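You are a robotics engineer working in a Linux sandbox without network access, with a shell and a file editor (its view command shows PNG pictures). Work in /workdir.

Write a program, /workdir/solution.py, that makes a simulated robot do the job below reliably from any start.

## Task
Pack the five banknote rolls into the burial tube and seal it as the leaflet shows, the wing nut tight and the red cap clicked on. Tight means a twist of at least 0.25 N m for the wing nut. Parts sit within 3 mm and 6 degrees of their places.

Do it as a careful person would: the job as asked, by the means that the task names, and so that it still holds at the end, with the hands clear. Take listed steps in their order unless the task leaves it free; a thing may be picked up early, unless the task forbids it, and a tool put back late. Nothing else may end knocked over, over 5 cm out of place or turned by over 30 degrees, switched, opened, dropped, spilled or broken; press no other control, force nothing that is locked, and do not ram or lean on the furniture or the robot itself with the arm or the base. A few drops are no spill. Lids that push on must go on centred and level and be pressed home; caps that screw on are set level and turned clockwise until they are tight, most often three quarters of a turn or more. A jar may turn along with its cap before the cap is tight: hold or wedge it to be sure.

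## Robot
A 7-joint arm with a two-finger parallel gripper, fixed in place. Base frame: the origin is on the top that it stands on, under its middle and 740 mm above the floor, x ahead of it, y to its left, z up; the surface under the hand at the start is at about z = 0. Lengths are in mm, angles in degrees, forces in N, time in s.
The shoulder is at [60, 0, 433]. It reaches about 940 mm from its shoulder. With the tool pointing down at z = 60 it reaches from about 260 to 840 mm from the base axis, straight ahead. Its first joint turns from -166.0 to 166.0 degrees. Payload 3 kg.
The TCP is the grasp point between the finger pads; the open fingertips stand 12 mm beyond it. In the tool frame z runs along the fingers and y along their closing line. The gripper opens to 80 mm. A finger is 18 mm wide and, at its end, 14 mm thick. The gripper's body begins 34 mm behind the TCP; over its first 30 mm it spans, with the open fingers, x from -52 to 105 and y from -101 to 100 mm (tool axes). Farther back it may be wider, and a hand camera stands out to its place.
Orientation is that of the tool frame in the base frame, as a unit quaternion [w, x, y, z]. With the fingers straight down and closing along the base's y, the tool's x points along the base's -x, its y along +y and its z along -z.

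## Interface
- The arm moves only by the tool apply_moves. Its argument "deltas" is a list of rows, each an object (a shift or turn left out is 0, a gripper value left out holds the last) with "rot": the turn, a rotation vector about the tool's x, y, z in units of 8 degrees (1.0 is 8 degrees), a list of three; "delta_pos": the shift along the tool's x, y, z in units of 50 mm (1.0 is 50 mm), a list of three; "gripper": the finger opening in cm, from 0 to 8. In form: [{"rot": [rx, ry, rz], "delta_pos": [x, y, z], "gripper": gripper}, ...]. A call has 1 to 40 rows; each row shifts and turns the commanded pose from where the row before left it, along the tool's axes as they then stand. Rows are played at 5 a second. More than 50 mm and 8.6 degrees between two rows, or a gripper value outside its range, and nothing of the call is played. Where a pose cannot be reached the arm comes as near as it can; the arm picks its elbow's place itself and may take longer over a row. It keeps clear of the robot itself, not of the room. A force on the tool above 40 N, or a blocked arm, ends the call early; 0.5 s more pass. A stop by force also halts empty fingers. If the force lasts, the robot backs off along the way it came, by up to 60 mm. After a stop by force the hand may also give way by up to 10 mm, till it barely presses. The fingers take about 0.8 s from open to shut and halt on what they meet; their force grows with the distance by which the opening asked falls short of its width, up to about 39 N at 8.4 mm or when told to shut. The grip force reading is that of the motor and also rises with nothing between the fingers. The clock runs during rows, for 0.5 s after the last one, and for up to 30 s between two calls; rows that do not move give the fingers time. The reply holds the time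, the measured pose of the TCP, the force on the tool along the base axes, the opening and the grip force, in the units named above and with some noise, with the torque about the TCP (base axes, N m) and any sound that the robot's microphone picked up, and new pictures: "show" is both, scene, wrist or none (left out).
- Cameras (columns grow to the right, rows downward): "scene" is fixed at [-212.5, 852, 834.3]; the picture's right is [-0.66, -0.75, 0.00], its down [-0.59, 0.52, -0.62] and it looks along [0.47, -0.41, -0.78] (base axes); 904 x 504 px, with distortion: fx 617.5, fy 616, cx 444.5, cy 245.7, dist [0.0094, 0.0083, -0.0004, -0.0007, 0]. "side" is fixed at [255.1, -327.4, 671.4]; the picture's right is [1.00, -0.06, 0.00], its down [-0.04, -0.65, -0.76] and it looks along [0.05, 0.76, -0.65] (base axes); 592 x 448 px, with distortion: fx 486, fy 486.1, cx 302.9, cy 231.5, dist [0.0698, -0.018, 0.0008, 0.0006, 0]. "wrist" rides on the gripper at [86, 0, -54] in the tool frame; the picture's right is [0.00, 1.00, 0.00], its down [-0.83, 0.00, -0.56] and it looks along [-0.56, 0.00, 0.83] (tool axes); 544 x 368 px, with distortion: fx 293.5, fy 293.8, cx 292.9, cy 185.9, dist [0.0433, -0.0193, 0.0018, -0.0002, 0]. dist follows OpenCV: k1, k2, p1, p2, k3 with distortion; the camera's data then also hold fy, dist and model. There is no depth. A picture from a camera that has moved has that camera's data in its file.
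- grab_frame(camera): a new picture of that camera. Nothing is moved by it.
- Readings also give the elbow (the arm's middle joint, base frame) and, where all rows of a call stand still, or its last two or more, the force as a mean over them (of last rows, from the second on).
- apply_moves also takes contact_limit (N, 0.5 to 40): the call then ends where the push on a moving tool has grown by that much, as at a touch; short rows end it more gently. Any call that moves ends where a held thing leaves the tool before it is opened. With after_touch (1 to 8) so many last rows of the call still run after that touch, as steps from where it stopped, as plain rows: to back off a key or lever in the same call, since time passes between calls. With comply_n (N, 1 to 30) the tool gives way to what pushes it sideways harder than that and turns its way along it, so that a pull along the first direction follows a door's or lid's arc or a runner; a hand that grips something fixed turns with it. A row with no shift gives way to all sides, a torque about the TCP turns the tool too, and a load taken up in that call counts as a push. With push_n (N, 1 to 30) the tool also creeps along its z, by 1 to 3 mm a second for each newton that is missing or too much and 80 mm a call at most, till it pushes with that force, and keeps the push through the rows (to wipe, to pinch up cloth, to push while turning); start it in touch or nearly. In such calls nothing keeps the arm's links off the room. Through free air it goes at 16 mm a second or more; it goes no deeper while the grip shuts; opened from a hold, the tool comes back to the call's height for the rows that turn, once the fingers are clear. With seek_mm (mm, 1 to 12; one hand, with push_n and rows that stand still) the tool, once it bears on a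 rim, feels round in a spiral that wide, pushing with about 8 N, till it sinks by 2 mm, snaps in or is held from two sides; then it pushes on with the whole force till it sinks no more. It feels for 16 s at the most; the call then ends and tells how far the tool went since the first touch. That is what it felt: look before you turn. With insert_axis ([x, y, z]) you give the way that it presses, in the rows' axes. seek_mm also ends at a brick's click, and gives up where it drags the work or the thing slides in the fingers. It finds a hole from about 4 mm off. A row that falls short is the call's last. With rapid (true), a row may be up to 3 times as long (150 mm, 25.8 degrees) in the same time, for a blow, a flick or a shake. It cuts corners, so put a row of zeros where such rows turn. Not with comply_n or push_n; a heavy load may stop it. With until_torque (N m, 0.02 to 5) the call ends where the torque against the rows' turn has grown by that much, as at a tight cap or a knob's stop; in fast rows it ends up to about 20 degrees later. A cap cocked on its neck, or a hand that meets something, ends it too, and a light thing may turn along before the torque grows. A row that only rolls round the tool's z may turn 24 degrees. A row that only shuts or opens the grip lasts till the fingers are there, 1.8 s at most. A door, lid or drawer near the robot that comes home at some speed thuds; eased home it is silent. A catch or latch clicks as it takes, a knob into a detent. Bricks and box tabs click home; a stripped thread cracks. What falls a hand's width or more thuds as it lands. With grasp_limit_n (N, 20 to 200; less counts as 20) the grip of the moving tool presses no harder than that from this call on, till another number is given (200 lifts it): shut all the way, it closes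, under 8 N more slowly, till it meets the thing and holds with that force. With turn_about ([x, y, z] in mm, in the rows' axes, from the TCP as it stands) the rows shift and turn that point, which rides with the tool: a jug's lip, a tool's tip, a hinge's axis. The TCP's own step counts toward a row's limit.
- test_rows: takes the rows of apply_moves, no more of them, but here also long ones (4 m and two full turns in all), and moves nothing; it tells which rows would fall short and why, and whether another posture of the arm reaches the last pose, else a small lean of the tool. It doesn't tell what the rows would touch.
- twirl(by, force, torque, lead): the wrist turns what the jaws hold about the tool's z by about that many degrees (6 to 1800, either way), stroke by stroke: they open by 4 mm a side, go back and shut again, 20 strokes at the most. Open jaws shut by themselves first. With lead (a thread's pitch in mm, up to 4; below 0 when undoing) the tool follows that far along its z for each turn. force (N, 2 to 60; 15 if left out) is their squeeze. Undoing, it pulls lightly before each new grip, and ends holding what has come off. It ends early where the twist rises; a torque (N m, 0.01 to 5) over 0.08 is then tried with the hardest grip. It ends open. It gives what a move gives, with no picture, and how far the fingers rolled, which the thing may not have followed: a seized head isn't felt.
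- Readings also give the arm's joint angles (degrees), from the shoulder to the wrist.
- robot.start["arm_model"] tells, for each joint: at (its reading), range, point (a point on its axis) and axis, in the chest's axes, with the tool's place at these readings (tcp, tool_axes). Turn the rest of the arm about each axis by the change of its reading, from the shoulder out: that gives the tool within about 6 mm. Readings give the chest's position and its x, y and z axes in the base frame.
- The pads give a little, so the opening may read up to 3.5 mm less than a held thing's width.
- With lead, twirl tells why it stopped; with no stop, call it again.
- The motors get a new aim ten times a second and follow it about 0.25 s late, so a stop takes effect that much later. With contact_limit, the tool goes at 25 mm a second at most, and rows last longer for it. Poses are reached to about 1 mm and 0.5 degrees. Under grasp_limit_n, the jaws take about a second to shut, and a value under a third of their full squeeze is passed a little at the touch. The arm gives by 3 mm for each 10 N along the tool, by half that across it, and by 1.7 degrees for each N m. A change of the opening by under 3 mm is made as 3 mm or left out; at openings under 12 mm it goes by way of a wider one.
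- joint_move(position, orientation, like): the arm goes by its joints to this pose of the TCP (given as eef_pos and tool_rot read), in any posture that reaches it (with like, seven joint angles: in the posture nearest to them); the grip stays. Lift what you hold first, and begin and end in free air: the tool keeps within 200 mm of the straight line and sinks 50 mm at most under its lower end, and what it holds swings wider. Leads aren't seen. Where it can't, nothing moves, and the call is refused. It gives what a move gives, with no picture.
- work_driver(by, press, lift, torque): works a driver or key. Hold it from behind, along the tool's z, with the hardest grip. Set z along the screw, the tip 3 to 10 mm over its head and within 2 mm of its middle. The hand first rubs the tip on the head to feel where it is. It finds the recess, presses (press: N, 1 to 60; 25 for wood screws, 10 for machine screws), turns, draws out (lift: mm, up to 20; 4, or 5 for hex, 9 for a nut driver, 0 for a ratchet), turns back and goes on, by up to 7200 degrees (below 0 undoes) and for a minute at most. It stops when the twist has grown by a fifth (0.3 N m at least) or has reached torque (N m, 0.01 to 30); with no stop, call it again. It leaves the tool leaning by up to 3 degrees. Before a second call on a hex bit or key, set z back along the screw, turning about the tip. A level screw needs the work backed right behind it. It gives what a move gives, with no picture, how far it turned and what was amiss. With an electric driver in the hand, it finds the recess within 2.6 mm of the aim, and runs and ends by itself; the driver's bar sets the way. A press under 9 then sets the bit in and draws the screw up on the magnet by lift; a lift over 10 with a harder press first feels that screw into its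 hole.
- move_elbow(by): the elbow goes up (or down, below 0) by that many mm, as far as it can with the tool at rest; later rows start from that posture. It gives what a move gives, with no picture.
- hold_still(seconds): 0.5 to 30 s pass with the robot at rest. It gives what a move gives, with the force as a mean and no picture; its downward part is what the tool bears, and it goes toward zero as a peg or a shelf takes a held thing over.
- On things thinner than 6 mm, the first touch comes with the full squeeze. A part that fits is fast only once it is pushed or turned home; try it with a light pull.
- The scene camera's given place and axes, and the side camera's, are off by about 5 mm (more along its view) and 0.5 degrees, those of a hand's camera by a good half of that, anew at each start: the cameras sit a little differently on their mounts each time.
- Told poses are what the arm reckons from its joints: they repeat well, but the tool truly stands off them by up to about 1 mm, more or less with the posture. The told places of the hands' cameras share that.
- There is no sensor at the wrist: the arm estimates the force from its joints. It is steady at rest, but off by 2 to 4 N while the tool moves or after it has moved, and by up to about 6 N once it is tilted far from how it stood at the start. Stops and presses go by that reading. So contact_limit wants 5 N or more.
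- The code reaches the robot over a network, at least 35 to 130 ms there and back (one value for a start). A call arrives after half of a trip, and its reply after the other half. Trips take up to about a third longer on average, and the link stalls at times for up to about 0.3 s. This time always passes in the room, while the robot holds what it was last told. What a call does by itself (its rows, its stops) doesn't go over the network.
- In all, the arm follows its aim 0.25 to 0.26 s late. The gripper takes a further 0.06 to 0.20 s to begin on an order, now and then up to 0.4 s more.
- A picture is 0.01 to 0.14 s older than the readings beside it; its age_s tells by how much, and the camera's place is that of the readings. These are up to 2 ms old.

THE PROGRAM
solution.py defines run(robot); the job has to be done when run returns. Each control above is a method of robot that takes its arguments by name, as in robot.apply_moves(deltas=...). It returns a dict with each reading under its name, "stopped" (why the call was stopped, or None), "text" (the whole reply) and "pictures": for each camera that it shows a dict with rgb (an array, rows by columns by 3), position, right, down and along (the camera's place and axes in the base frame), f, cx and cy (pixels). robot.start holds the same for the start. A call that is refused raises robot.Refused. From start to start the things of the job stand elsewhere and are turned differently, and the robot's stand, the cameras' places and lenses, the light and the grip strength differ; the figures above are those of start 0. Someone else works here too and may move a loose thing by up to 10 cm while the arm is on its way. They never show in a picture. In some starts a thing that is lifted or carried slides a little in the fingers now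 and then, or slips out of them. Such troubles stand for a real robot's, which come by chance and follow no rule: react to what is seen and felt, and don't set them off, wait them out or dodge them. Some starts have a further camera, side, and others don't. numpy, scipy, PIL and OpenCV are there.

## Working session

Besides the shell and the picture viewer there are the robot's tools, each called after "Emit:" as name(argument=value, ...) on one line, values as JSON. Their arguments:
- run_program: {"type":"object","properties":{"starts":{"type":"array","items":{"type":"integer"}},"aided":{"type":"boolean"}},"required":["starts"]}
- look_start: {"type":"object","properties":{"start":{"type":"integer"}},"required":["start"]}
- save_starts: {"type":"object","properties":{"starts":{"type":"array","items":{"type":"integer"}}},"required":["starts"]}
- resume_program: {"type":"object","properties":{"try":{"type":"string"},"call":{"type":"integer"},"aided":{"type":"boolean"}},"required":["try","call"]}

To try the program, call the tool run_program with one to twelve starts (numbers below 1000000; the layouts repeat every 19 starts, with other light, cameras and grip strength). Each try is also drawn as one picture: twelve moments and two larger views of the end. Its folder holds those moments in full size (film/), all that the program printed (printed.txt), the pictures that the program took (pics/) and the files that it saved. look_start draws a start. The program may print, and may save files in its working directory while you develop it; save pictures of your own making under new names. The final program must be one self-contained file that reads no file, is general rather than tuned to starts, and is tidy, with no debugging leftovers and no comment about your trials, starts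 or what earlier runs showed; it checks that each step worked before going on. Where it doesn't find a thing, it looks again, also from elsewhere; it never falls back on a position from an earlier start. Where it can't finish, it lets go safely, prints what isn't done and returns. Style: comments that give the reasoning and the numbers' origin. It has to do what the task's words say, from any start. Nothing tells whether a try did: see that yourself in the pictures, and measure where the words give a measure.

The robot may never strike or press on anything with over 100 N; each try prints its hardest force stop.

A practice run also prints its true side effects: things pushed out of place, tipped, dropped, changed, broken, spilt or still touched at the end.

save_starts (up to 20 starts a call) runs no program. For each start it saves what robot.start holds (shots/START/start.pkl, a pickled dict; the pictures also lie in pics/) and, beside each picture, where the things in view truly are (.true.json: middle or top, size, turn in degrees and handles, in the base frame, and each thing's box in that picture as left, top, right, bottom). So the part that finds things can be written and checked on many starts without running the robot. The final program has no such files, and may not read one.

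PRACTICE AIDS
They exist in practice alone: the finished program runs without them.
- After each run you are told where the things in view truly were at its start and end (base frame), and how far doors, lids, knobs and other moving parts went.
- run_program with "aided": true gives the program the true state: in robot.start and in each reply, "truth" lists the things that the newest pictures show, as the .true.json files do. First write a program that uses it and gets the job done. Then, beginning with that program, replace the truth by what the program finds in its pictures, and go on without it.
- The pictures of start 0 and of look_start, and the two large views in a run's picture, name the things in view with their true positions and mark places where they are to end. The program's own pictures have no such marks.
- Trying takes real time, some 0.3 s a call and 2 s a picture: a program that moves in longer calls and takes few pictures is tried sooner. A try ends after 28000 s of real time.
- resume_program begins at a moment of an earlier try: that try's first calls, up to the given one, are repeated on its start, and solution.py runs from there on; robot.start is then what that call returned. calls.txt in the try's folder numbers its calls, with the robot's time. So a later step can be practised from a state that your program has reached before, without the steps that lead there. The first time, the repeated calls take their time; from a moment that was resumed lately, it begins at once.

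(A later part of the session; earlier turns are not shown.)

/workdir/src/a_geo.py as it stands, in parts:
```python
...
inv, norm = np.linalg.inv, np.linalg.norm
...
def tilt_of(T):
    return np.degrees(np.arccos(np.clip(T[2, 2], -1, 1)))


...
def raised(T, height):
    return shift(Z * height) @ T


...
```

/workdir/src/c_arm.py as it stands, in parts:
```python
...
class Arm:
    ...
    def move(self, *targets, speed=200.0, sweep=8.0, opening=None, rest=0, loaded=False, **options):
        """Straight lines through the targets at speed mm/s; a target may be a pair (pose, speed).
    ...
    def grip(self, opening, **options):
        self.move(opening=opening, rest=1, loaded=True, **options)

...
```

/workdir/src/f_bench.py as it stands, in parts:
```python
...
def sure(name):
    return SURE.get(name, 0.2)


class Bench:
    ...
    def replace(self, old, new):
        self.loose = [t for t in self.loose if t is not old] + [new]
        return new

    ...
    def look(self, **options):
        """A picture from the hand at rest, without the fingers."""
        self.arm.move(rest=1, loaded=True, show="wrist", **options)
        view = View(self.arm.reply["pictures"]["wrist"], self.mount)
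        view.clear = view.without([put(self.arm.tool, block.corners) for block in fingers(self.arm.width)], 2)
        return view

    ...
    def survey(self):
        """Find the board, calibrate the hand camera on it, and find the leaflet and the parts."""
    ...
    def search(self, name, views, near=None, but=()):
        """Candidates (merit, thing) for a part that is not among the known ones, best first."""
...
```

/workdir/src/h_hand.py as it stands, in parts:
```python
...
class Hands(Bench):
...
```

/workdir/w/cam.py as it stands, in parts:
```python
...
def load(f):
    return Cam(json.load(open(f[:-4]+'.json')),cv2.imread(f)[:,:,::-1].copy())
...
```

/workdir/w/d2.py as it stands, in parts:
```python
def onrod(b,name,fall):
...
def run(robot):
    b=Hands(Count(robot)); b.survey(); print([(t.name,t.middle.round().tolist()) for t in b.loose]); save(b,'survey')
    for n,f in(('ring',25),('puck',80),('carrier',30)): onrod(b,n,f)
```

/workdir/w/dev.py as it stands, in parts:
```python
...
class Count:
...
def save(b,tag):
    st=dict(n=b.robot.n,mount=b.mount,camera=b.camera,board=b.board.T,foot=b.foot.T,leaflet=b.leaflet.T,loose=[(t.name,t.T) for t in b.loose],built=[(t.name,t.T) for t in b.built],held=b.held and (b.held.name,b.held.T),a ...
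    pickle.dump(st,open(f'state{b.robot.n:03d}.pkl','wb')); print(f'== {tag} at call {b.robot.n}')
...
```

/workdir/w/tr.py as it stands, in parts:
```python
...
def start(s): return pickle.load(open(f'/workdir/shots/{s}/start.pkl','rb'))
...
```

```bash
cd /workdir; cat src/f_bench.py src/g_plan.py src/h_hand.py
```

```text
# ---------------------------------------------------------------------------------------------
# The bench: what is where, and the looks that keep this up to date

# Joint moves keep above this layer, so they clear even things that were moved unseen: with the
# route's margin it is as high as the pipe, the tallest loose thing.
LOW_LAYER = Thing(Shape([box((-1500, 1500), (-1500, 1500), (-300, 102))], 500), np.eye(4))
TRAVEL_HEIGHT = 135.0

# The parts, easiest to find first, so that each masks its edges for the harder ones.
KIT = ["pipe", "lid", "carrier", "ring", "puck"] + ["roll"] * 5 + ["cap", "washer", "nut"]

# The least merit of a find: between that of true finds (0.4 to 0.7, less for the nut and the thin
# ring) and that of the best chance match.
SURE = {"lid": 0.36, "washer": 0.32, "pipe": 0.33, "carrier": 0.3, "ring": 0.27, "nut": 0.27}


def sure(name):
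    return SURE.get(name, 0.2)


class Bench:
    def __init__(self, robot):
        self.robot, self.arm = robot, Arm(robot)
        self.mount = np.eye(4)
        self.camera = inv(self.arm.tool) @ View(robot.start["pictures"]["wrist"]).told
        self.loose, self.built = [], []
        self.held = None        # the thing in the hand, posed in the tool frame

    def lay_out(self, board):
        self.board, self.table = Thing(BOARD, board), Thing(TABLE, np.eye(4))
        self.frame, self.fittings, self.walls = (Thing(s, board) for s in (FRAME, FITTINGS, WALLS))
        self.foot = Thing(FOOT, board @ shift(FOOT_PLACE))
        self.leaflet = Thing(LEAFLET, board @ shift(LEAFLET_PLACE))
        self.heading = heading_of(board[:, 0])

    def things(self, *but):
        every = [self.table, self.board, self.frame, self.fittings, self.walls, self.foot, self.leaflet, STAND]
        return [t for t in every + self.built + self.loose if not any(t is b for b in but)]

    def screens(self, *but):
        """What may hide a part from the camera."""
        load = [self.held.moved(self.arm.tool)] if self.held else []
        return self.things(self.table, self.board, self.frame, self.walls, *but) + load

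    def level(self, place):
        return BOARD_TOP if (np.abs(put(inv(self.board.T), place)[:2]) < BOARD_HALF).all() else 0.0

    def body(self):
        """Points all over the hand and its load, in the tool frame."""
        return np.concatenate([hand_points(self.arm.width)[::3]] + ([self.held.skin] if self.held else []))

    def replace(self, old, new):
        self.loose = [t for t in self.loose if t is not old] + [new]
        return new

    # -- Looking

    def travel(self, q):
        self.arm.travel(q, self.things() + [LOW_LAYER], self.body())

    def look(self, **options):
        """A picture from the hand at rest, without the fingers."""
        self.arm.move(rest=1, loaded=True, show="wrist", **options)
        view = View(self.arm.reply["pictures"]["wrist"], self.mount)
        view.clear = view.without([put(self.arm.tool, block.corners) for block in fingers(self.arm.width)], 2)
        return view

    def look_at(self, target, distance, facing=None, period=360, lean=34, care=0.8):
        """A picture from that far off a point, heading near facing and leaning near lean (34 looks
        straight down) as far as the arm can. care is the cost of a degree of heading."""
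        things, points, options = self.things() + [LOW_LAYER], self.body(), []
        for heading, slant in itertools.product(range(0, 360, 15), (0, 12, 24, 40)):
            T = stance(heading, lean - slant)
            eye = T @ self.camera
            T = shift(target - eye[:3, 2] * distance - eye[:3, 3]) @ T
            T = raised(T, max(0, TRAVEL_HEIGHT - put(T, points)[:, 2].min()))
            cost = slant + (0 if facing is None else care * abs(wrap(heading - facing, period)))
            cost += 60 * hidden(target[None] + 10 * Z, put(T, self.camera[:3, 3]), [STAND, TRUNK, self.leaflet])[0]
            options.append((cost + 0.05 * norm(twist(self.arm.tool, T)), T))
        best = (np.inf, None)
        for cost, T in sorted(options, key=lambda o: o[0]):
            if cost < best[0] and gap(put(T, points), things + [TRUNK]) > 25:
                found = best_posture([T], things, self.arm.q)
                if found and cost + found[0] < best[0]:
                    best = cost + found[0], found[1][-1]
        if best[1] is None:
            raise Trouble("no place to look from")
        self.travel(best[1])
        return self.look()

    def sweep(self, x=0.0, facing=0.0):
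        """Pictures from above all along the board, each overlapping half of the last."""
        ys = np.linspace(-380, 380, 5) * (-1 if put(inv(self.board.T), self.arm.tool[:3, 3])[1] > 0 else 1)
        views = []
        for y in ys:
            try:
                views.append(self.look_at(put(self.board.T, [x, y, 0]), 420, self.heading + facing, 180))
            except Trouble as trouble:
                print(f"One place was not looked at: {trouble}.")
        return views

    def survey(self):
        """Find the board, calibrate the hand camera on it, and find the leaflet and the parts."""
        views = [View(picture) for picture in self.robot.start["pictures"].values()]
        for bearing in (0, -50, 50, -100, 100, None):
            board = rough_board(views)
            if board is not None:
                break
            if bearing is None:
                raise Trouble("the green board is nowhere to be seen")
            self.lay_out(shift([5000, 0, 0]))       # nothing is known: only the stand is in the way
            views.append(self.look_at(SHOULDER * [1, 1, 0] + spin(2, bearing) @ X * 380, 520))
        for _ in range(3):
            self.lay_out(board)
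            views = self.sweep()
            board = rough_board(views)
            if board is None:
                break
            steps = np.arange(-21, 22, 3)
            board = best_motion(Thing(BOARD, board), slides(board, steps, steps, np.arange(-3, 3.1, 0.75)), views, [])[1].T
            self.lay_out(board)
            self.find_leaflet(views)
            # Views from three sides tell the camera's own offset from the board's.
            views += [self.look_at(self.foot.middle - 40 * Z, 290, self.heading + side, lean=22) for side in (-90, 0, 90)]
            self.mount, board, miss = calibrate(views, board, [STAND])
            self.lay_out(board)
            if miss < 0.5 and evidence(self.frame, views, [])[0] > 0.3:
                self.find_leaflet(views)
                self.foot = fit(self.foot, views[-3:], [], [0.6, 0.6, 0, 0, 0, 0], (2, 1.5))
                self.stock(views)
                return
        raise Trouble("the board and the foot could not be made out")

    def find_leaflet(self, views):
        motions = slides(self.leaflet.T, range(-12, 40, 4), range(-110, 111, 4), range(-8, 9, 2))
        self.leaflet = fit(best_motion(self.leaflet, motions, views, [])[1], views, [], [5, 5, 0, 0, 0, 2])

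    # -- Finding

    def search(self, name, views, near=None, but=()):
        """Candidates (merit, thing) for a part that is not among the known ones, best first."""
        shape, others = SHAPES[name], self.screens(*but)
        region = Region(self.board.T, 340, 560) if near is None else Region(shift(near * [1, 1, 0]), 150, 150)
        bodies = [t.skin for t in others if t is not self.fittings and t is not STAND]
        if name in ("nut", "washer"):
            bodies += [put(self.board.T, joined(s.creases(20))[0]) for s in FITTINGS.solids + FRAME.solids]
        masks, found = [view.without(bodies, 3) for view in views], []
        for place in clues(shape, views, masks, region, (14, 6) if name == "ring" else (8, 0)):
            if np.abs(put(inv(self.board.T), place)[1]) < 570 and gap(place[None] + 20 * Z, [self.walls]) > 0:
                merit, thing = pose_near(shape, place, self.level(place) + 3 * (name == "ring"), views, others)
                solid = [t for t in others if t is not self.fittings or name in ("nut", "washer")]
                if gap(thing.middle[None], solid) > 5 and gap(thing.skin, solid) > -4:
                    found.append((merit, self.settled(thing, views, others)))
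        return sorted(found, key=lambda f: -f[0])

    def settled(self, thing, views, others):
        """A thing that is nearly flat on the board, the table or the rails, made to rest there:
        that is surer than the pictures' idea of its height and tilt."""
        tilt, up = tilt_of(thing.T), thing.T[:3, 2]
        for rest in {"nut": (0, 90), "roll": (0, 90, 180), "cap": (0, 90, 180)}.get(thing.name, (0, 180)):
            flat = np.sin(np.radians(rest)) * unit(up * [1, 1, 0]) + np.cos(np.radians(rest)) * Z
            trial = thing.moved(about(thing.middle, swing(up, flat)))
            for level in (0, BOARD_TOP) + (14,) * (thing.name == "ring"):
                drop = trial.skin[:, 2].min() - level - (self.board.T[2, 3] if level else 0)
                if abs(tilt - rest) < (9 if thing.shape.radius < 30 else 4) and abs(drop) < 3:
                    return fit(trial.moved(shift(-Z * drop)), views, others, [2, 2, 0, 0, 0, 4], (2, 1.5))
        return thing

    def stock(self, views):
        """Take stock of all loose parts anew."""
        self.loose, wanted = [], list(KIT)
        for thing in self.built:
            wanted.remove(thing.name)
        for name in dict.fromkeys(wanted):
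            count = wanted.count(name)
            for _ in range(min(count, 3)):
                for merit, thing in self.search(name, views) if count else ():
                    # The small parts are only guesses for now; they get a close look in their turn.
                    least = sure(name) * (0.5 if thing.shape.radius < 30 else 1)
                    if count and merit > least and gap(thing.skin, self.loose) > -4 and gap(thing.middle[None], self.loose) > 5:
                        self.loose.append(thing)
                        count -= 1

    def review(self, view, *but):
        """Someone may have moved a thing: look nearby for those that this picture should show
        and does not."""
        for thing in [t for t in self.loose if t not in but]:
            others = self.screens(thing)
            if evidence(thing, [view], others)[1] > 0.75 and merit_of(thing, [view], others) < 0.5 * sure(thing.name):
                merit, found = (self.search(thing.name, [view], thing.middle, [thing]) or [(0, None)])[0]
                if merit > sure(thing.name):
                    self.replace(thing, found)


# ---------------------------------------------------------------------------------------------
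# Ways to hold the parts, and the choice among them

PAD = 4.3       # the middle of the 18 x 15.5 mm pads lies this far beyond the TCP


def pad_drop(lean):
    """How far the pads' lowest corner is under their middle."""
    return 7.75 * np.cos(np.radians(lean)) + 9 * abs(np.sin(np.radians(lean)))


class Hold:
    """The tool's pose in a part's frame, with the pads' middle at pad. The part is width wide
    there; the jaws come and go with spare mm more."""

    def __init__(self, pad, lean, width, spare, heading=0, cost=0.0):
        self.T = shift(pad) @ stance(heading, lean) @ shift(-Z * PAD)
        self.lean, self.width, self.spare, self.cost = lean, width, spare, cost


# With the fingers straight down the rod would strike the palm long before the big parts are home.
# Leaning by about 40 degrees lets it pass between the palm and the camera. Lying parts are taken
# with the hand leaning one way, so that it leans the other way once they stand.
STEEP = (38, 43, 47)
HOLDS = {
    "ring": [Hold((0, y, pad_drop(a) - 2), a, 6, 16) for a in STEEP for y in (-55, 55)],
    "puck": [Hold((2, 0, pad_drop(a) + z), a, 54, 14, cost=4 * z) for a in STEEP for z in (2, 5)],
    "carrier": [Hold((1, 0, 42), a, 16, 14, heading) for a in STEEP[:2] for heading in range(0, 72, 12)],
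    "roll": [Hold((2 * np.sign(a), 0, 57 if abs(a) < 40 else 52), a, 24, 13, cost=0.2 * abs(a))
             for a in (0, 12, -12, 24, -28, -43, -52, 62)],
    "pipe": [Hold((0, y, 104), a, 3, 16) for a in STEEP[:2] for y in (-53.6, 53.6)],
    "lid": [Hold((1, 0, pad_drop(a) + 18), a, 41, 14) for a in STEEP[:2]],
    "washer": [Hold((0, 0, pad_drop(a) + 1.6), a, 30, 14, cost=0.5 * abs(a)) for a in (0, 10, -10, 20, -20, 30)],
    "nut": [Hold((0, 0, pad_drop(0) + 1.6), 0, 18, 14)],
    "cap": [Hold((6 * np.sign(a), 0, 15), a, 15, 14, cost=0.3 * abs(a)) for a in (-43, -50, -58, 62, 70)]
    + [Hold((0, 0, 20), 0, 15, 14)],
}
SYMMETRY = {"carrier": 72, "nut": 180}      # all others are round; they are tried every 10 degrees


class Goal:
    """A pose for a part. The part goes in straight down through its last depth mm, and is let go
    between fall[0] and fall[1] mm above the pose."""

    def __init__(self, T, depth=0.0, fall=(0.0, 0.0), cost=0.0, peek=False):
        self.T, self.depth, self.fall, self.cost, self.peek = T, depth, fall, cost, peek


class Berth:
    """Where the hand takes or leaves a part: tool poses at the part, straight above it (top) and
    where the joint move ends (gate), with the posture there."""

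    def __init__(self, cost, goal, turned_by, tool, top, gate, q):
        self.cost, self.goal, self.turned_by = cost, goal, turned_by
        self.tool, self.top, self.gate, self.q = tool, top, gate, q


def room(tools, opening, things):
    """The gap that hand poses leave. The body needs 2.5 mm more than the fingers, being farther
    from the camera; table and board are so well known that fingertips may come 3 mm nearer."""
    floors = [t for t in things if t.shape in (TABLE, BOARD)]
    tips = put(tools, finger_points(opening))
    return np.min([gap(put(tools, HAND_BODY), things, far=8) - 2.5, gap(tips, floors, far=2) * 3,
                   gap(tips, [t for t in things if t not in floors], far=6)], axis=0)


TIGHT = 1.5     # the least room to plan with: the arm is true to about 1 mm


def lowest_lift(tools, opening, things, fall):
    """For each hand pose, the least lift within fall that leaves room, and the room there. Things
    stand on the table, so room only grows with the lift."""
    def lifted(heights):
        return room(tools + heights[:, None, None] * (shift(Z) - np.eye(4)), opening, things)

    low, high = (np.full(len(tools), float(h)) for h in fall)
    high = np.where(lifted(low) >= TIGHT + 0.5, low, high)
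    while (high - low).max() > 1:
        middle = (low + high) / 2
        good = lifted(middle) >= TIGHT + 0.5
        low, high = np.where(good, low, middle), np.where(good, middle, high)
    return high, lifted(high + 3 * (high > fall[0]))


def aloft(tool, points, things):
    """The hand pose raised till the points are at travel height and well clear of all."""
    tool = raised(tool, max(20, TRAVEL_HEIGHT - put(tool, points)[:, 2].min()))
    for _ in range(14):
        if gap(put(tool, points), things) > 20:
            break
        tool = raised(tool, 12)
    return tool


def best_berth(shape, hold, goals, things, near, taken=None):
    """The best way to have the hand at one of the goals with this hold, or None. taken is the part
    itself where it is still to be taken."""
    opening = hold.width + (hold.spare if taken else 8)
    turns, options = [turn(Z * a) for a in range(0, 360, SYMMETRY.get(shape.name, 10))], []
    for goal in goals:
        tools = goal.T @ np.array(turns) @ hold.T
        keep = np.flatnonzero((tools[:, 2, 2] < -0.15) & (np.abs(tools[:, 2, 1]) < 0.37))     # jaws about level
        if len(keep):
            keep = keep[room(shift(Z * goal.fall[1]) @ tools[keep], opening, things) >= TIGHT]
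        if len(keep):
            lifts, rooms = lowest_lift(tools[keep], opening, things, goal.fall)
            costs = goal.cost + 0.5 * lifts + 8 * np.clip(4.5 - rooms, 0, None) + 60 * np.abs(tools[keep, 2, 1])
            options += [(cost, goal, turns[k], raised(tools[k], lift)) for cost, k, lift in zip(costs, keep, lifts)]
    points = np.concatenate([hand_points(80)[::3], put(inv(hold.T), shape.skin)])
    best = None
    for cost, goal, turned_by, tool in sorted(options, key=lambda o: o[0]):
        if best and cost + 10 > best.cost:
            break
        if not len(postures(tool)):
            continue
        top = aloft(raised(goal.T @ turned_by @ hold.T, goal.depth), points, things)
        way = np.array(between(tool, top, 15, 10))
        if room(way, opening, things).min() < TIGHT or taken and room(way[:4], opening, [taken]).min() < 1:
            continue
        # From beside the rod the camera sees its tip, which the part hides from straight above.
        ahead = unit((tool[:3, 3] - put(tool, X)) * [1, 1, 0])
        gate = shift(ahead * (shape.high[0] + 30) * (goal.peek and hold.lean > -20)) @ top
        found = best_posture([tool, top, gate], things, near) if gap(put(gate, points), things + [TRUNK]) > 12 else None
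        if found and (best is None or cost + found[0] < best.cost):
            best = Berth(cost + found[0], goal, turned_by, tool, top, gate, found[1][-1])
    return best


def best_transfer(thing, goals, things, near, holds=None):
    """The best hold with its berths for taking the thing and for leaving it at a goal, or None."""
    best = None
    for hold in holds or HOLDS[thing.name]:
        take = best_berth(thing.shape, hold, [Goal(thing.T)], things, near, thing)
        if take and (best is None or hold.cost + take.cost + 15 < best[0]):
            leave = best_berth(thing.shape, hold, goals, things, take.q)
            if leave and (best is None or hold.cost + take.cost + leave.cost < best[0]):
                best = hold.cost + take.cost + leave.cost, hold, take, leave
    return best and best[1:]


# ---------------------------------------------------------------------------------------------
# Taking parts and putting them down

# The squeeze in N: gentle for paper and for the thin cap, the gripper's full force for the rest.
SQUEEZE = {"roll": 26, "cap": 26}


class Hands(Bench):
    def relocated(self, thing, views):
        """The thing as fresh pictures show it, close to where it was thought to be."""
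        others = self.screens(thing)
        flat = min(abs(wrap(tilt_of(thing.T), 90)), 90) < 0.5
        slack = np.array([2, 2, 0, 0, 0, 5] if flat else [2, 2, 1, 4, 4, 5])
        found = thing
        if thing.shape.radius < 30:
            for size in (1, 0.4):
                found = best_motion(found, shakes(found.middle, size * slack), views, others, "fine")[1]
        found = fit(found, views, others, 1.5 * slack, (2, 1.5) if thing.shape.radius < 30 else (5, 3.5, 2.5, 1.5))
        merit, sights = merit_of(found, views[-1:], others), evidence(found, views[-1:], others)[1]
        self.trace("relocated", thing=thing, found=found, views=views, merit=merit, sights=sights)
        if sights > 0.25 and merit < 0.6 * sure(thing.name):
            raise Trouble(f"the {thing.name} is not where it was")
        return self.replace(thing, found)

    def take(self, thing, hold, berth):
        """Go over the thing, look again from two heights, grip it and lift it."""
        arm = self.arm
        self.travel(berth.q)
        views = [self.look(opening=80)]
        self.review(views[0], thing)
        thing = self.relocated(thing, views)
        above = raised(thing.T @ berth.turned_by @ hold.T, 60)
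        if arm.aim[2, 3] > above[2, 3] + 30:
            wide = room(np.array(between(above, arm.aim, 20, 10)), 80, self.things()).min() > 3
            arm.glide(above, opening=80 if wide else hold.width + hold.spare)
            views.append(self.look())
            self.review(views[-1], thing)
            thing = self.relocated(thing, views)
        tool = thing.T @ berth.turned_by @ hold.T
        way = np.array(between(arm.aim, tool, 10, 10))
        if room(way, hold.width + hold.spare, self.things(thing)).min() < 0.3:
            raise Trouble(f"there is no room to take the {thing.name}")
        arm.glide(raised(tool, min(30, arm.aim[2, 3] - tool[2, 3])), opening=hold.width + hold.spare, speed=60)
        stopped = arm.move(tool, speed=25, contact_limit=8)
        self.trace("at grasp", stopped=stopped, goal=tool)
        if stopped and norm(arm.tool[:3, 3] - tool[:3, 3]) > 2:
            raise Trouble(f"the fingers met something on the way to the {thing.name}")
        arm.grip(0, grasp_limit_n=SQUEEZE.get(thing.name, 200))
        self.trace("gripped")
        self.check_grip(thing.name, hold)
        self.loose.remove(thing)
        self.held = Thing(thing.shape, inv(hold.T))
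        top = raised(arm.aim, berth.top[2, 3] - arm.aim[2, 3])
        arm.glide((raised(arm.aim, 12), 40), top, speed=150, loaded=True)
        self.trace("lifted")
        self.check_grip(thing.name, hold)

    def check_grip(self, name, hold):
        """The pads give and have grooves, so the opening may read up to 3.5 mm too little."""
        if not max(0.5, hold.width - 5) < self.arm.width < hold.width + 3:
            raise Trouble(f"the {name} is not between the fingers (opening {self.arm.width} mm)")

    def study_load(self, view):
        """Measure how the part sits in the fingers. The jaws centre and square it; it can slide
        along the pads and swivel about their closing line."""
        tool = self.arm.tool
        thing, pad = self.held.moved(tool), put(tool, Z * PAD)
        found = best_motion(thing, shakes(pad, [3, 0.5, 3, 1, 5, 1], tool[:3, :3]), [view], [])[1]
        found = max((fit(t, [view], [], [3, 1.5, 3, 2, 5, 2], (6, 4, 3, 2, 1.5), tool[:3, :3]) for t in (thing, found)),
                    key=lambda t: merit_of(t, [view], []))
        merit = merit_of(found, [view], [])
        self.trace("in hand", thing=thing, found=found, views=[view], merit=merit)
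        if merit < 0.15:
            raise Trouble(f"the {thing.name} is not seen in the hand")
        self.held = found.moved(inv(tool))

    def stack_error(self, view):
        """Where this picture shows the foot and what is built on it, as a motion from where they
        are thought to be. It takes up the arm's own error in this posture."""
        group = [self.foot, self.frame] + self.built
        motion = correction(group, [view], self.screens(*group), [2, 2, 0.5, 0.1, 0.1, 0.3], (4, 3, 2, 1.5))
        self.trace("stack", thing=self.foot, found=self.foot.moved(motion), views=[view], group=[t.moved(motion) for t in group])
        return motion

    def tool_for(self, T, like):
        """The hand pose that has the held part at T (up to its turn about z), heading as in like."""
        now = like @ self.held.T
        upright = swing(now[:3, 2], T[:3, 2]) @ pose(now[:3, :3])
        return pose(upright[:3, :3], T[:3, 3]) @ inv(self.held.T)

    def bring(self, hold, berth):
        """Carry the part over its goal on the stack; returns the hand pose that would seat it."""
        self.travel(berth.q)
        self.check_grip(self.held.name, hold)
        view = self.look()
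        self.study_load(view)
        seat = self.tool_for(self.stack_error(view) @ berth.goal.T, berth.tool)
        self.arm.glide(raised(seat, max(berth.top[2, 3] - seat[2, 3], berth.goal.depth + 10)), speed=120)
        self.arm.glide(raised(seat, berth.goal.depth + 6), speed=150)
        return seat

    def let_go(self, hold, top):
        """Open just enough, and leave straight up."""
        self.arm.grip(hold.width + 8)
        self.held = None
        self.arm.aim = self.arm.tool if self.arm.astray() else self.arm.aim
        self.arm.glide((raised(self.arm.aim, 16), 40), raised(self.arm.aim, max(20, top[2, 3] - self.arm.aim[2, 3])))

    def trace(self, *what, **data):
        pass
```

```bash
cd /workdir; cat w/dev.py w/d2.py w/lib.py w/build.py w/t9.py w/mos.py; ls runs/008_start11 runs/008_start11/film runs/008_start11/pics; cat runs/008_start11/printed.txt; cat runs/008_start11/calls.txt
```

```text
import pickle, os, time
np.set_printoptions(precision=1, suppress=True, linewidth=200)
class Count:
    def __init__(s, r, n=0): s.r=r; s.n=n; s.start=r.start; s.Refused=r.Refused; s.heard=[]
    def __getattr__(s, k):
        f=getattr(s.r,k)
        def g(**a):
            s.n+=1; o=f(**a)
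            t=[l for l in o['text'].split('\n') if any(w in l.lower() for w in('sound','heard','thud','click','crack'))]
            if t: print(f'   #{s.n} SOUND',t)
            if o.get('stopped'): print(f'   #{s.n} STOP {k}:',o['stopped'][:170])
            return o
        return g
def _draw(view,things,others,zoom,label,size=300):
    im=(255*(view.rgb[:,:,::-1]/255.)**.75).astype(np.uint8)
    u=view.pixels(zoom.skin).clip(0,view.size); m=(u.min(0)+u.max(0))/2; s=size/2/((u.max(0)-u.min(0)).max()/2+12); o=size/2-s*m
    im=cv2.warpAffine(im,np.array([[s,0,o[0]],[0,s,o[1]]]),(size,size),flags=cv2.INTER_CUBIC)
    for t in things:
        for p in view.pixels(view.outline(t,[x for x in things if x is not t]+others)[0])*s+o: cv2.circle(im,(int(p[0]*16),int(p[1]*16)),10,(0,255,255) if t.shape.tint in('red','orange') else (0,0,255),-1,cv2.LINE_AA,4)
    cv2.putText(im,label,(3,14),0,.45,(255,255,0),1); return im
def _trace(self,what,thing=None,found=None,views=None,group=None,goal=None,**d):
    a=self.arm; n=self.robot.n; s=f"#{n} {a.reply['clock']:.0f}s {what}"
    if found is not None:
        s+=f" {found.name} d{found.middle-thing.middle} r{thing.T[:3,:3]@twist(thing.T,found.T)}"
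        cv2.imwrite(f'v{n:03d}_{what.replace(" ","")}.png',_draw(views[-1],group or [found],[],found,f'{n} {what} {found.name}'))
        v=views[-1]; pickle.dump(dict(rgb=v.rgb.astype(np.uint8),T=v.T,told=v.told,focal=v.focal,centre=v.centre,dist=v.dist,clear=v.clear,tool=a.tool,width=a.width,name=found.name,thing=thing.T,found=found.T),open(f'p{n:03d}_{what.replace(" ","")}.pkl','wb'))
    else:
        s+=f" p{a.tool[:3,3]} w{a.width} g{a.reply['grasp_force']} F{a.force}"
        if goal is not None: s+=f" off{a.tool[:3,3]-goal[:3,3]}"
    print(s,' '.join(f'{k}={round(v,2) if isinstance(v,float) else v}' for k,v in d.items() if v is not None and k!='stopped'))
Hands.trace=_trace
def save(b,tag):
    st=dict(n=b.robot.n,mount=b.mount,camera=b.camera,board=b.board.T,foot=b.foot.T,leaflet=b.leaflet.T,loose=[(t.name,t.T) for t in b.loose],built=[(t.name,t.T) for t in b.built],held=b.held and (b.held.name,b.held.T),aim=b.arm.aim)
    pickle.dump(st,open(f'state{b.robot.n:03d}.pkl','wb')); print(f'== {tag} at call {b.robot.n}')
def restore(cls,robot,st):
    b=cls.__new__(cls); b.robot=Count(robot,st['n']); b.arm=Arm(b.robot); A=np.array
    b.mount,b.camera=A(st['mount']),A(st['camera']); b.lay_out(A(st['board'])); b.foot=Thing(FOOT,A(st['foot'])); b.leaflet=Thing(LEAFLET,A(st['leaflet']))
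    b.loose,b.built=([Thing(SHAPES[n],A(T)) for n,T in st[k]] for k in('loose','built')); b.held=st['held'] and Thing(SHAPES[st['held'][0]],A(st['held'][1])); b.arm.aim=A(st['aim'])
    return b
def onrod(b,name,fall):
    th=[t for t in b.loose if t.name==name][0]
    goals=[Goal(b.foot.T@shift(Z*SEATS[name]),ROD_TIP-SEATS[name],(0,fall),peek=True)]
    h,a,l=best_transfer(th,goals,b.things(th),b.arm.q); print(name,'lean',h.lean,'costs',round(a.cost),round(l.cost),'fall',round((l.tool@inv(h.T))[2,3]-l.goal.T[2,3]))
    b.take(th,h,a); seat=b.bring(h,l)
    lift=lowest_lift(seat[None],h.width+8,b.things(),l.goal.fall)[0][0]
    st=b.arm.move(raised(seat,l.goal.depth-12),speed=15,contact_limit=6); b.trace('entered',goal=seat)
    if not st:
        st=b.arm.move(raised(seat,lift),speed=25,contact_limit=10,loaded=True); b.trace('down',goal=seat,lift=lift)
    if st and b.arm.tool[2,3]>seat[2,3]+lift+8: b.look(); raise Trouble('blocked')
    b.let_go(h,l.top); v=b.look(opening=80)
    t=Thing(th.shape,l.goal.T); D=b.stack_error(v); t=t.moved(D); f=fit(t,[v],b.screens(),[1.5,1.5,6,3,3,5]); b.trace('placed',thing=t,found=f,views=[v],merit=merit_of(f,[v],b.screens()))
    b.built.append(f.moved(inv(D))); save(b,name)
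def run(robot):
    b=Hands(Count(robot)); b.survey(); print([(t.name,t.middle.round().tolist()) for t in b.loose]); save(b,'survey')
    for n,f in(('ring',25),('puck',80),('carrier',30)): onrod(b,n,f)
import glob,sys,os,json,pickle,time
sys.path.insert(0,'/workdir/w')
for _f in sorted(glob.glob('/workdir/src/[a-y]_*.py')): exec(compile(open(_f).read(),_f,'exec'))
np.set_printoptions(precision=2,suppress=True,linewidth=200)
from mos import mos
def pic(f):
    d=json.load(open(f[:-4]+'.json')); d['rgb']=cv2.imread(f)[:,:,::-1].copy(); return d
def rundir(n): return glob.glob(f'/workdir/runs/{n:03d}_*')[0]
def wpic(run,n,cam='wrist'): return pic(f'{rundir(run)}/pics/{n:03d}_{cam}.png')
def draw(view,things,others=(),zoom=None,size=440,label='',sc=1.5,mask=False):
    im=(255*(view.rgb[:,:,::-1]/255.)**.75).astype(np.uint8)
    if mask: im[view.clear==0]//=2
    uvs=[view.pixels(view.outline(t,[o for o in list(others)+list(things) if o is not t])[0]) for t in things]
    if zoom is not None:
        u=view.pixels(put(zoom.T,zoom.shape.skin)).clip(0,view.size); m=(u.min(0)+u.max(0))/2; s=size/2/((u.max(0)-u.min(0)).max()/2+10); W=(size,size); o=size/2-s*m
    else: s=sc; o=np.zeros(2); W=tuple((view.size*s).astype(int))
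    im=cv2.warpAffine(im,np.array([[s,0,o[0]],[0,s,o[1]]]),W,flags=cv2.INTER_CUBIC)
    for k,uv in enumerate(uvs):
        for u in uv*s+o: cv2.circle(im,(int(u[0]*16),int(u[1]*16)),12,[(0,0,255),(0,255,255),(255,0,255),(255,255,0)][k%4],-1,cv2.LINE_AA,4)
    cv2.putText(im,label,(3,14),0,.5,(0,255,255),1); return im
def load_log(run,s):
    d=pickle.load(open(f'/workdir/runs/{run:03d}_start{s}/log.pkl','rb'))
    for e in d['log']:
        v=View(e['pic']); v.tag=e['tag']
        v.clear=v.without([put(e['tool'],block.corners) for block in fingers(e['width'])],2)
        e['view']=v
    return d
import tr
NM={'ring':'ring','puck':'puck','carrier':'carrier','roll':'roll','pipe':'pipe','lid':'lid','washer':'washer','nut':'nut','cap':'cap'}
def true_of(d,name): return [t for t in d['truth'] if t['name'].split()[-1]==name]
def err(d,th):
    T=true_of(d,th.shape.name)
    if not T: return '?'
    t=min(T,key=lambda t:norm(t['centre']-th.middle)); return f"d{(th.middle-t['centre']).round(1)} tilt {tilt_of(th.T):.0f}/{t['tilt']} yaw {heading_of(th.T[:,0]):.0f},{heading_of(th.T[:,2]):.0f}/{t['yaw']:.0f}"
def setup(run,s):
    d=load_log(run,s); V=[e['view'] for e in d['log']]; n=sum(v.tag=='survey' for v in V); k=n+sum(v.tag=='foot' for v in V)
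    B=rough_board(V[:n]); r=np.arange(-21,22,3)
    B1=best_motion(Thing(BOARD,B),slides(B,r,r,np.arange(-3,3.1,.75)),V[:n],[])[1].T
    m,P,miss=calibrate(V[:k],B1,[STAND])
    for v in V: v.T=v.told@m
    return d,V,k,P
import glob,sys
s=''.join(open(f).read() for f in sorted(glob.glob('/workdir/src/[a-y]_*.py')))
for f in sys.argv[1:]: s+='\n\n'+open(f).read()
compile(s,'solution.py','exec'); open('/workdir/solution.py','w').write(s); print(s.count('\n'),'lines')
exec(open('/workdir/w/lib.py').read())
def bench(s):
    class R: start=tr.start(s)
    b=Bench(R); T=tr.truth(s)
    f=[t for t in T if 'foot' in t['name']][0]; b.lay_out(pose(spin(2,f['yaw']+90),f['centre'][:2]+[0])@shift([-30,0,0]))
    for t in T:
        n=t['name'].split()[-1]
        if n in SHAPES:
            R_=spin(2,t['yaw']+90*(n=='carrier'))@spin(0,-t['tilt'] if t['tilt']>45 else 0); sh=SHAPES[n]
            th=Thing(sh,pose(R_,t['centre']-R_@sh.middle)); lo=th.skin[:,2].min()
            b.loose.append(th.moved(shift(Z*(min((0,8,14),key=lambda z:abs(z-lo))-lo))))
    return b
if __name__=='__main__':
  FALL=dict(ring=25,puck=80,carrier=30)
  for s in map(int,sys.argv[1:]):
    b=bench(s); o=f'{s}: '
    for name in ['ring','puck','carrier']+['roll']*5+['pipe','lid','washer','nut','cap']:
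        C=[t for t in b.loose if t.name==name]
        if not C: continue
        th=max(C,key=lambda t:tilt_of(t.T)); t0=time.time()
        if name=='roll':
            car=b.built[2]; goals=[Goal(car.T@shift(c+Z*4),18,(0,11)) for c in CUPS if gap(put(car.T,c+Z*30)[None],b.built[3:])>0]
        else: goals=[Goal(b.foot.T@turn(Z*a)@shift(Z*SEATS[name]),ROD_TIP-SEATS[name],(0,FALL.get(name,3)),peek=True) for a in (range(0,180,15) if name=='nut' else [0])]
        p=best_transfer(th,goals,b.things(th),b.arm.q); b.loose.remove(th)
        if p:
            h,a,l=p; b.built.append(Thing(th.shape,l.goal.T)); fall=(l.tool@inv(h.T))[2,3]-l.goal.T[2,3]
            o+=f'{name}{"L"*int(tilt_of(th.T)>45)} {h.lean} c{a.cost:.0f}/{l.cost:.0f} f{fall:.0f} {time.time()-t0:.0f}s; '
        else: b.built.append(Thing(th.shape,goals[0].T)); o+=f'{name}{"L"*int(tilt_of(th.T)>45)} NONE; '
    print(o,flush=True)
import cv2,sys,glob,numpy as np
def mos(files,out,cols=3,sc=1.0,crop=None,gain=True):
    ims=[]
    for f in files:
        im=cv2.imread(f) if isinstance(f,str) else f
        if crop: im=im[crop[1]:crop[3],crop[0]:crop[2]]
        im=cv2.resize(im,None,fx=sc,fy=sc,interpolation=cv2.INTER_CUBIC)
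        if gain: im=(255*(im/255.)**.7).astype(np.uint8)
        if isinstance(f,str): cv2.putText(im,f.split('/')[-1][:-4],(3,14),0,.5,(0,255,255),1)
        ims.append(im)
    h=max(i.shape[0] for i in ims); w=max(i.shape[1] for i in ims)
    rows=(len(ims)+cols-1)//cols
    M=np.zeros((rows*h,cols*w,3),np.uint8)
    for k,i in enumerate(ims): M[k//cols*h:k//cols*h+i.shape[0],k%cols*w:k%cols*w+i.shape[1]]=i
    cv2.imwrite(out,M)
if __name__=='__main__':
    import argparse
    p=argparse.ArgumentParser(); p.add_argument('f',nargs='+'); p.add_argument('-c',type=int,default=3); p.add_argument('-s',type=float,default=1); p.add_argument('-o',default='/workdir/w/m.png'); p.add_argument('-r',type=int,nargs=4)
    a=p.parse_args(); mos(a.f,a.o,a.c,a.s,a.r)
runs/008_start11:
calls.txt
film
film.png
p018_relocated.pkl
p020_relocated.pkl
pics
printed.txt
solution.py
state016.pkl
v018_relocated.png
v020_relocated.png

runs/008_start11/film:
00_0s.png
01_6s.png
02_6s.png
03_11s.png
04_18s.png
05_18s.png
06_24s.png
07_24s.png
08_51s.png
09_57s.png
10_57s.png
11_60s.png

runs/008_start11/pics:
000_scene.json
000_scene.png
000_side.json
000_side.png
000_wrist.json
000_wrist.png
002_wrist.json
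002_wrist.png
005_wrist.json
005_wrist.png
007_wrist.json
007_wrist.png
009_wrist.json
009_wrist.png
012_wrist.json
012_wrist.png
015_wrist.json
015_wrist.png
017_wrist.json
017_wrist.png
019_wrist.json
019_wrist.png
023_wrist.json
023_wrist.png
025_wrist.json
025_wrist.png
[('pipe', [389.0, -160.0, 63.0]), ('lid', [240.0, -176.0, 24.0]), ('carrier', [241.0, 170.0, 32.0]), ('ring', [388.0, 160.0, 17.0]), ('puck', [219.0, 70.0, 15.0]), ('roll', [323.0, 327.0, 41.0]), ('roll', [244.0, 395.0, 12.0]), ('roll', [277.0, 340.0, 41.0]), ('roll', [405.0, 346.0, 41.0]), ('roll', [512.0, 259.0, 12.0]), ('cap', [184.0, -338.0, 16.0]), ('washer', [208.0, -298.0, 13.0]), ('nut', [371.0, -328.0, 19.0])]
== survey at call 16
ring lean 43 costs 17 20 fall 20
#18 52s relocated ring d[-0.1  1.1  0. ] r[-0.  0.  0.] merit=0.47 sights=0.85
#20 54s relocated ring d[-0.2  0.1  0. ] r[ 0. -0.  0.] merit=0.46 sights=0.71
#22 57s at grasp p[334.5 172.7  27.4] w22.4 g0.0 F[ 0.5  0.3 -0.3] off[ 0.  -0.6  0.2] 
#23 58s gripped p[334.6 172.7  27.4] w4.9 g26.9 F[ 0.7  0.4 -0.1] 
   #24 STOP apply_moves: stopped in row 6: the held thing left the tool; the commanded pose is now the measured one
Traceback (most recent call last):
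  File "solution.py", line 1527, in run
    for n,f in(('ring',25),('puck',80),('carrier',30)): onrod(b,n,f)
                                                        ~~~~~^^^^^^^
  File "solution.py", line 1516, in onrod
    b.take(th,h,a); seat=b.bring(h,l)
    ~~~~~~^^^^^^^^
  File "solution.py", line 1411, in take
    arm.glide((raised(arm.aim, 12), 40), top, speed=150, loaded=True)
    ~~~~~~~~~^^^^^^^^^^^^^^^^^^^^^^^^^^^^^^^^^^^^^^^^^^^^^^^^^^^^^^^^
  File "solution.py", line 609, in glide
    raise Trouble(f"the hand did not arrive ({stopped})")
<run_path>.Trouble: the hand did not arrive (stopped in row 6: the held thing left the tool; the commanded pose is now the measured one)
1 2.9 s joint_move
2 4.4 s apply_moves
3 5.8 s joint_move
4 6.6 s apply_moves
5 8.1 s joint_move
6 8.8 s apply_moves
7 10.4 s joint_move
8 11.2 s apply_moves
9 13.3 s joint_move
10 14.9 s apply_moves
11 18.2 s joint_move
12 19.0 s apply_moves
13 20.6 s joint_move
14 21.4 s apply_moves
15 23.1 s joint_move
16 23.9 s apply_moves
17 51.0 s joint_move
18 51.8 s apply_moves
19 52.9 s apply_moves
20 53.7 s apply_moves
21 54.9 s apply_moves
22 56.7 s apply_moves
23 57.9 s apply_moves
24 59.6 s apply_moves
```

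View /workdir/runs/008_start11/film.png

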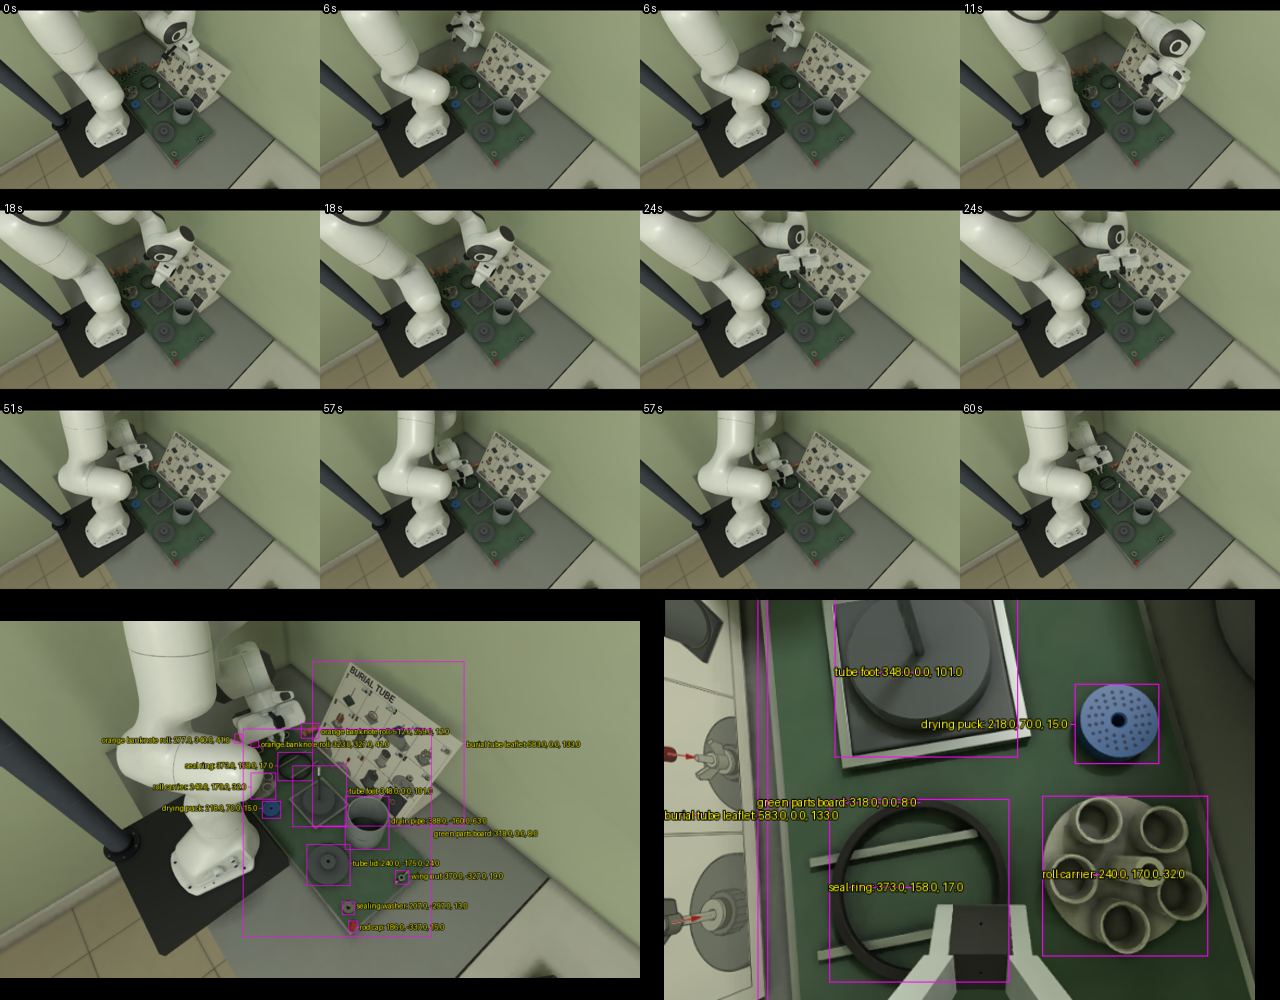

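```bash
cd /workdir; python3 w/mos.py runs/008_start11/pics/0{19,23,25}_wrist.png -c 3 -s 1; ls runs/008_start11/pics | wc -l
```

```text
26
```

View /workdir/w/m.png

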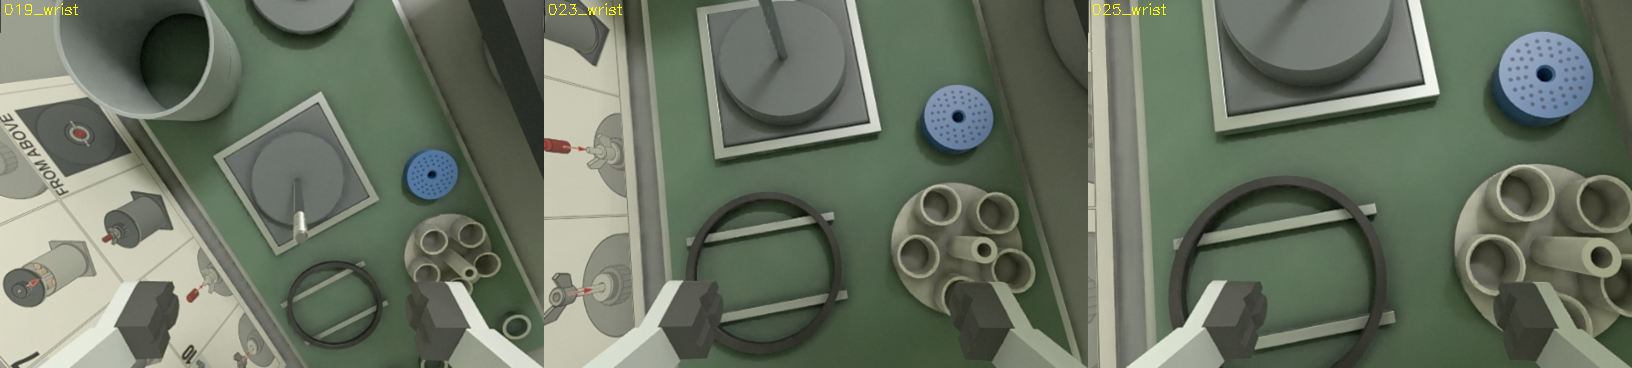

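```bash
cd /workdir; cat w/tr.py; python3 - <<'E'
import json
d=json.load(open('/workdir/shots/11/pics/000_scene.true.json')) if __import__('os').path.exists('/workdir/shots/11/pics/000_scene.true.json') else None
print(json.dumps(d)[:900])
E
ls shots/11 shots/11/pics
```

```text
import json,pickle,sys,numpy as np
def truth(s):
    T=[]
    for c in ('scene','side','wrist'):
        try: L=json.load(open(f'/workdir/shots/{s}/pics/000_{c}.true.json'))['things']
        except FileNotFoundError: continue
        for t in L:
            if not any(u['name']==t['name'] and u['centre']==t['centre'] for u in T): T.append(t)
    return T
def start(s): return pickle.load(open(f'/workdir/shots/{s}/start.pkl','rb'))
if __name__=='__main__':
  for s in range(19):
    T=truth(s); d=start(s)
    print('==',s,d['eef_pos'],d['tool_rot'],d['chest position'],[ (c,np.round(p['position']).tolist()) for c,p in d['pictures'].items() if c!='wrist'])
    print('; '.join(f"{t['name'].split()[-1]}{[int(x) for x in t['centre']]} y{int(t['yaw'])}"+(f" t{t['tilt']}" if t['tilt'] else '') for t in sorted(T,key=lambda t:t['name'].split()[-1])))
{"time_s": 0.0, "things": [{"name": "seal ring", "centre": [388.0, 160.0, 17.0], "size": [116.0, 116.0, 6.0], "yaw": -90.0, "tilt": 0, "foot_top_z": [14.0, 20.0], "box": [397, 181, 446, 222]}, {"name": "drying puck", "centre": [218.0, 70.0, 15.0], "size": [54.0, 54.0, 14.0], "yaw": -90.0, "tilt": 0, "foot_top_z": [8.0, 22.0], "box": [370, 254, 396, 278]}, {"name": "roll carrier", "centre": [240.0, 170.0, 32.0], "size": [101.0, 101.0, 48.0], "yaw": -90.0, "tilt": 0, "foot_top_z": [8.0, 56.0], "box": [346, 211, 389, 251]}, {"name": "orange banknote roll", "centre": [405.0, 346.0, 41.0], "size": [24.0, 24.0, 65.0], "yaw": -45.0, "tilt": 0, "foot_top_z": [8.0, 73.0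], "box": [376, 134, 388, 158]}, {"name": "orange banknote roll", "centre": [277.0, 340.0, 41.0], "size": [24.0, 24.0, 65.0], "yaw": -144.0, "tilt": 0, "foot_top_z": [8.0, 73.0], "box": [331, 159, 346, 184]}, {"name": "orange bankn
shots/11:
pics
start.pkl

shots/11/pics:
000_scene.json
000_scene.png
000_scene.true.json
000_side.json
000_side.png
000_side.true.json
000_wrist.json
000_wrist.png
000_wrist.true.json
```

```bash
cd /workdir; python3 - <<'E'
s=open('w/dev.py').read()
s=s.replace("""            return o
        return g""","""            if o.get('truth'): s.truth=o['truth']
            return o
        return g""").replace("s.heard=[]","s.truth=r.start.get('truth') or []")
s=s.replace("""        cv2.imwrite(f'v{n:03d}""","""        TT=[t for t in self.robot.truth if t['name'].split()[-1]==found.name]
        if TT: t=min(TT,key=lambda t:norm(t['centre']-found.middle)); s+=f" E{found.middle-t['centre']} t{tilt_of(found.T):.0f}/{t['tilt']}"
        cv2.imwrite(f'v{n:03d}""")
open('w/dev.py','w').write(s)
s=open('w/d2.py').read()
i=s.index('def run(')
s=s[:i]+'''def run(robot):
    b=Hands(Count(robot)); b.survey(); save(b,'survey')
    for n,f in(('ring',25),('puck',80),('carrier',30)):
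        for k in range(2):
            try: onrod(b,n,f); break
            except Trouble as t:
                print('TROUBLE',t); a=b.arm; b.held=None; a.grip(min(80,a.width+10)); a.move(raised(a.tool,60)); v=b.look(opening=80)
                old=[t for t in b.loose if t.name==n]
                r=b.search(n,[v],a.tool[:3,3],old); print([(round(m,2),t.middle) for m,t in r[:2]])
                if not r or r[0][0]<sure(n): return
                b.replace(old[0] if old else None,r[0][1])
        else: return
'''
open('w/d2.py','w').write(s)
E
python3 w/build.py w/dev.py w/d2.py
```

```text
1539 lines
```

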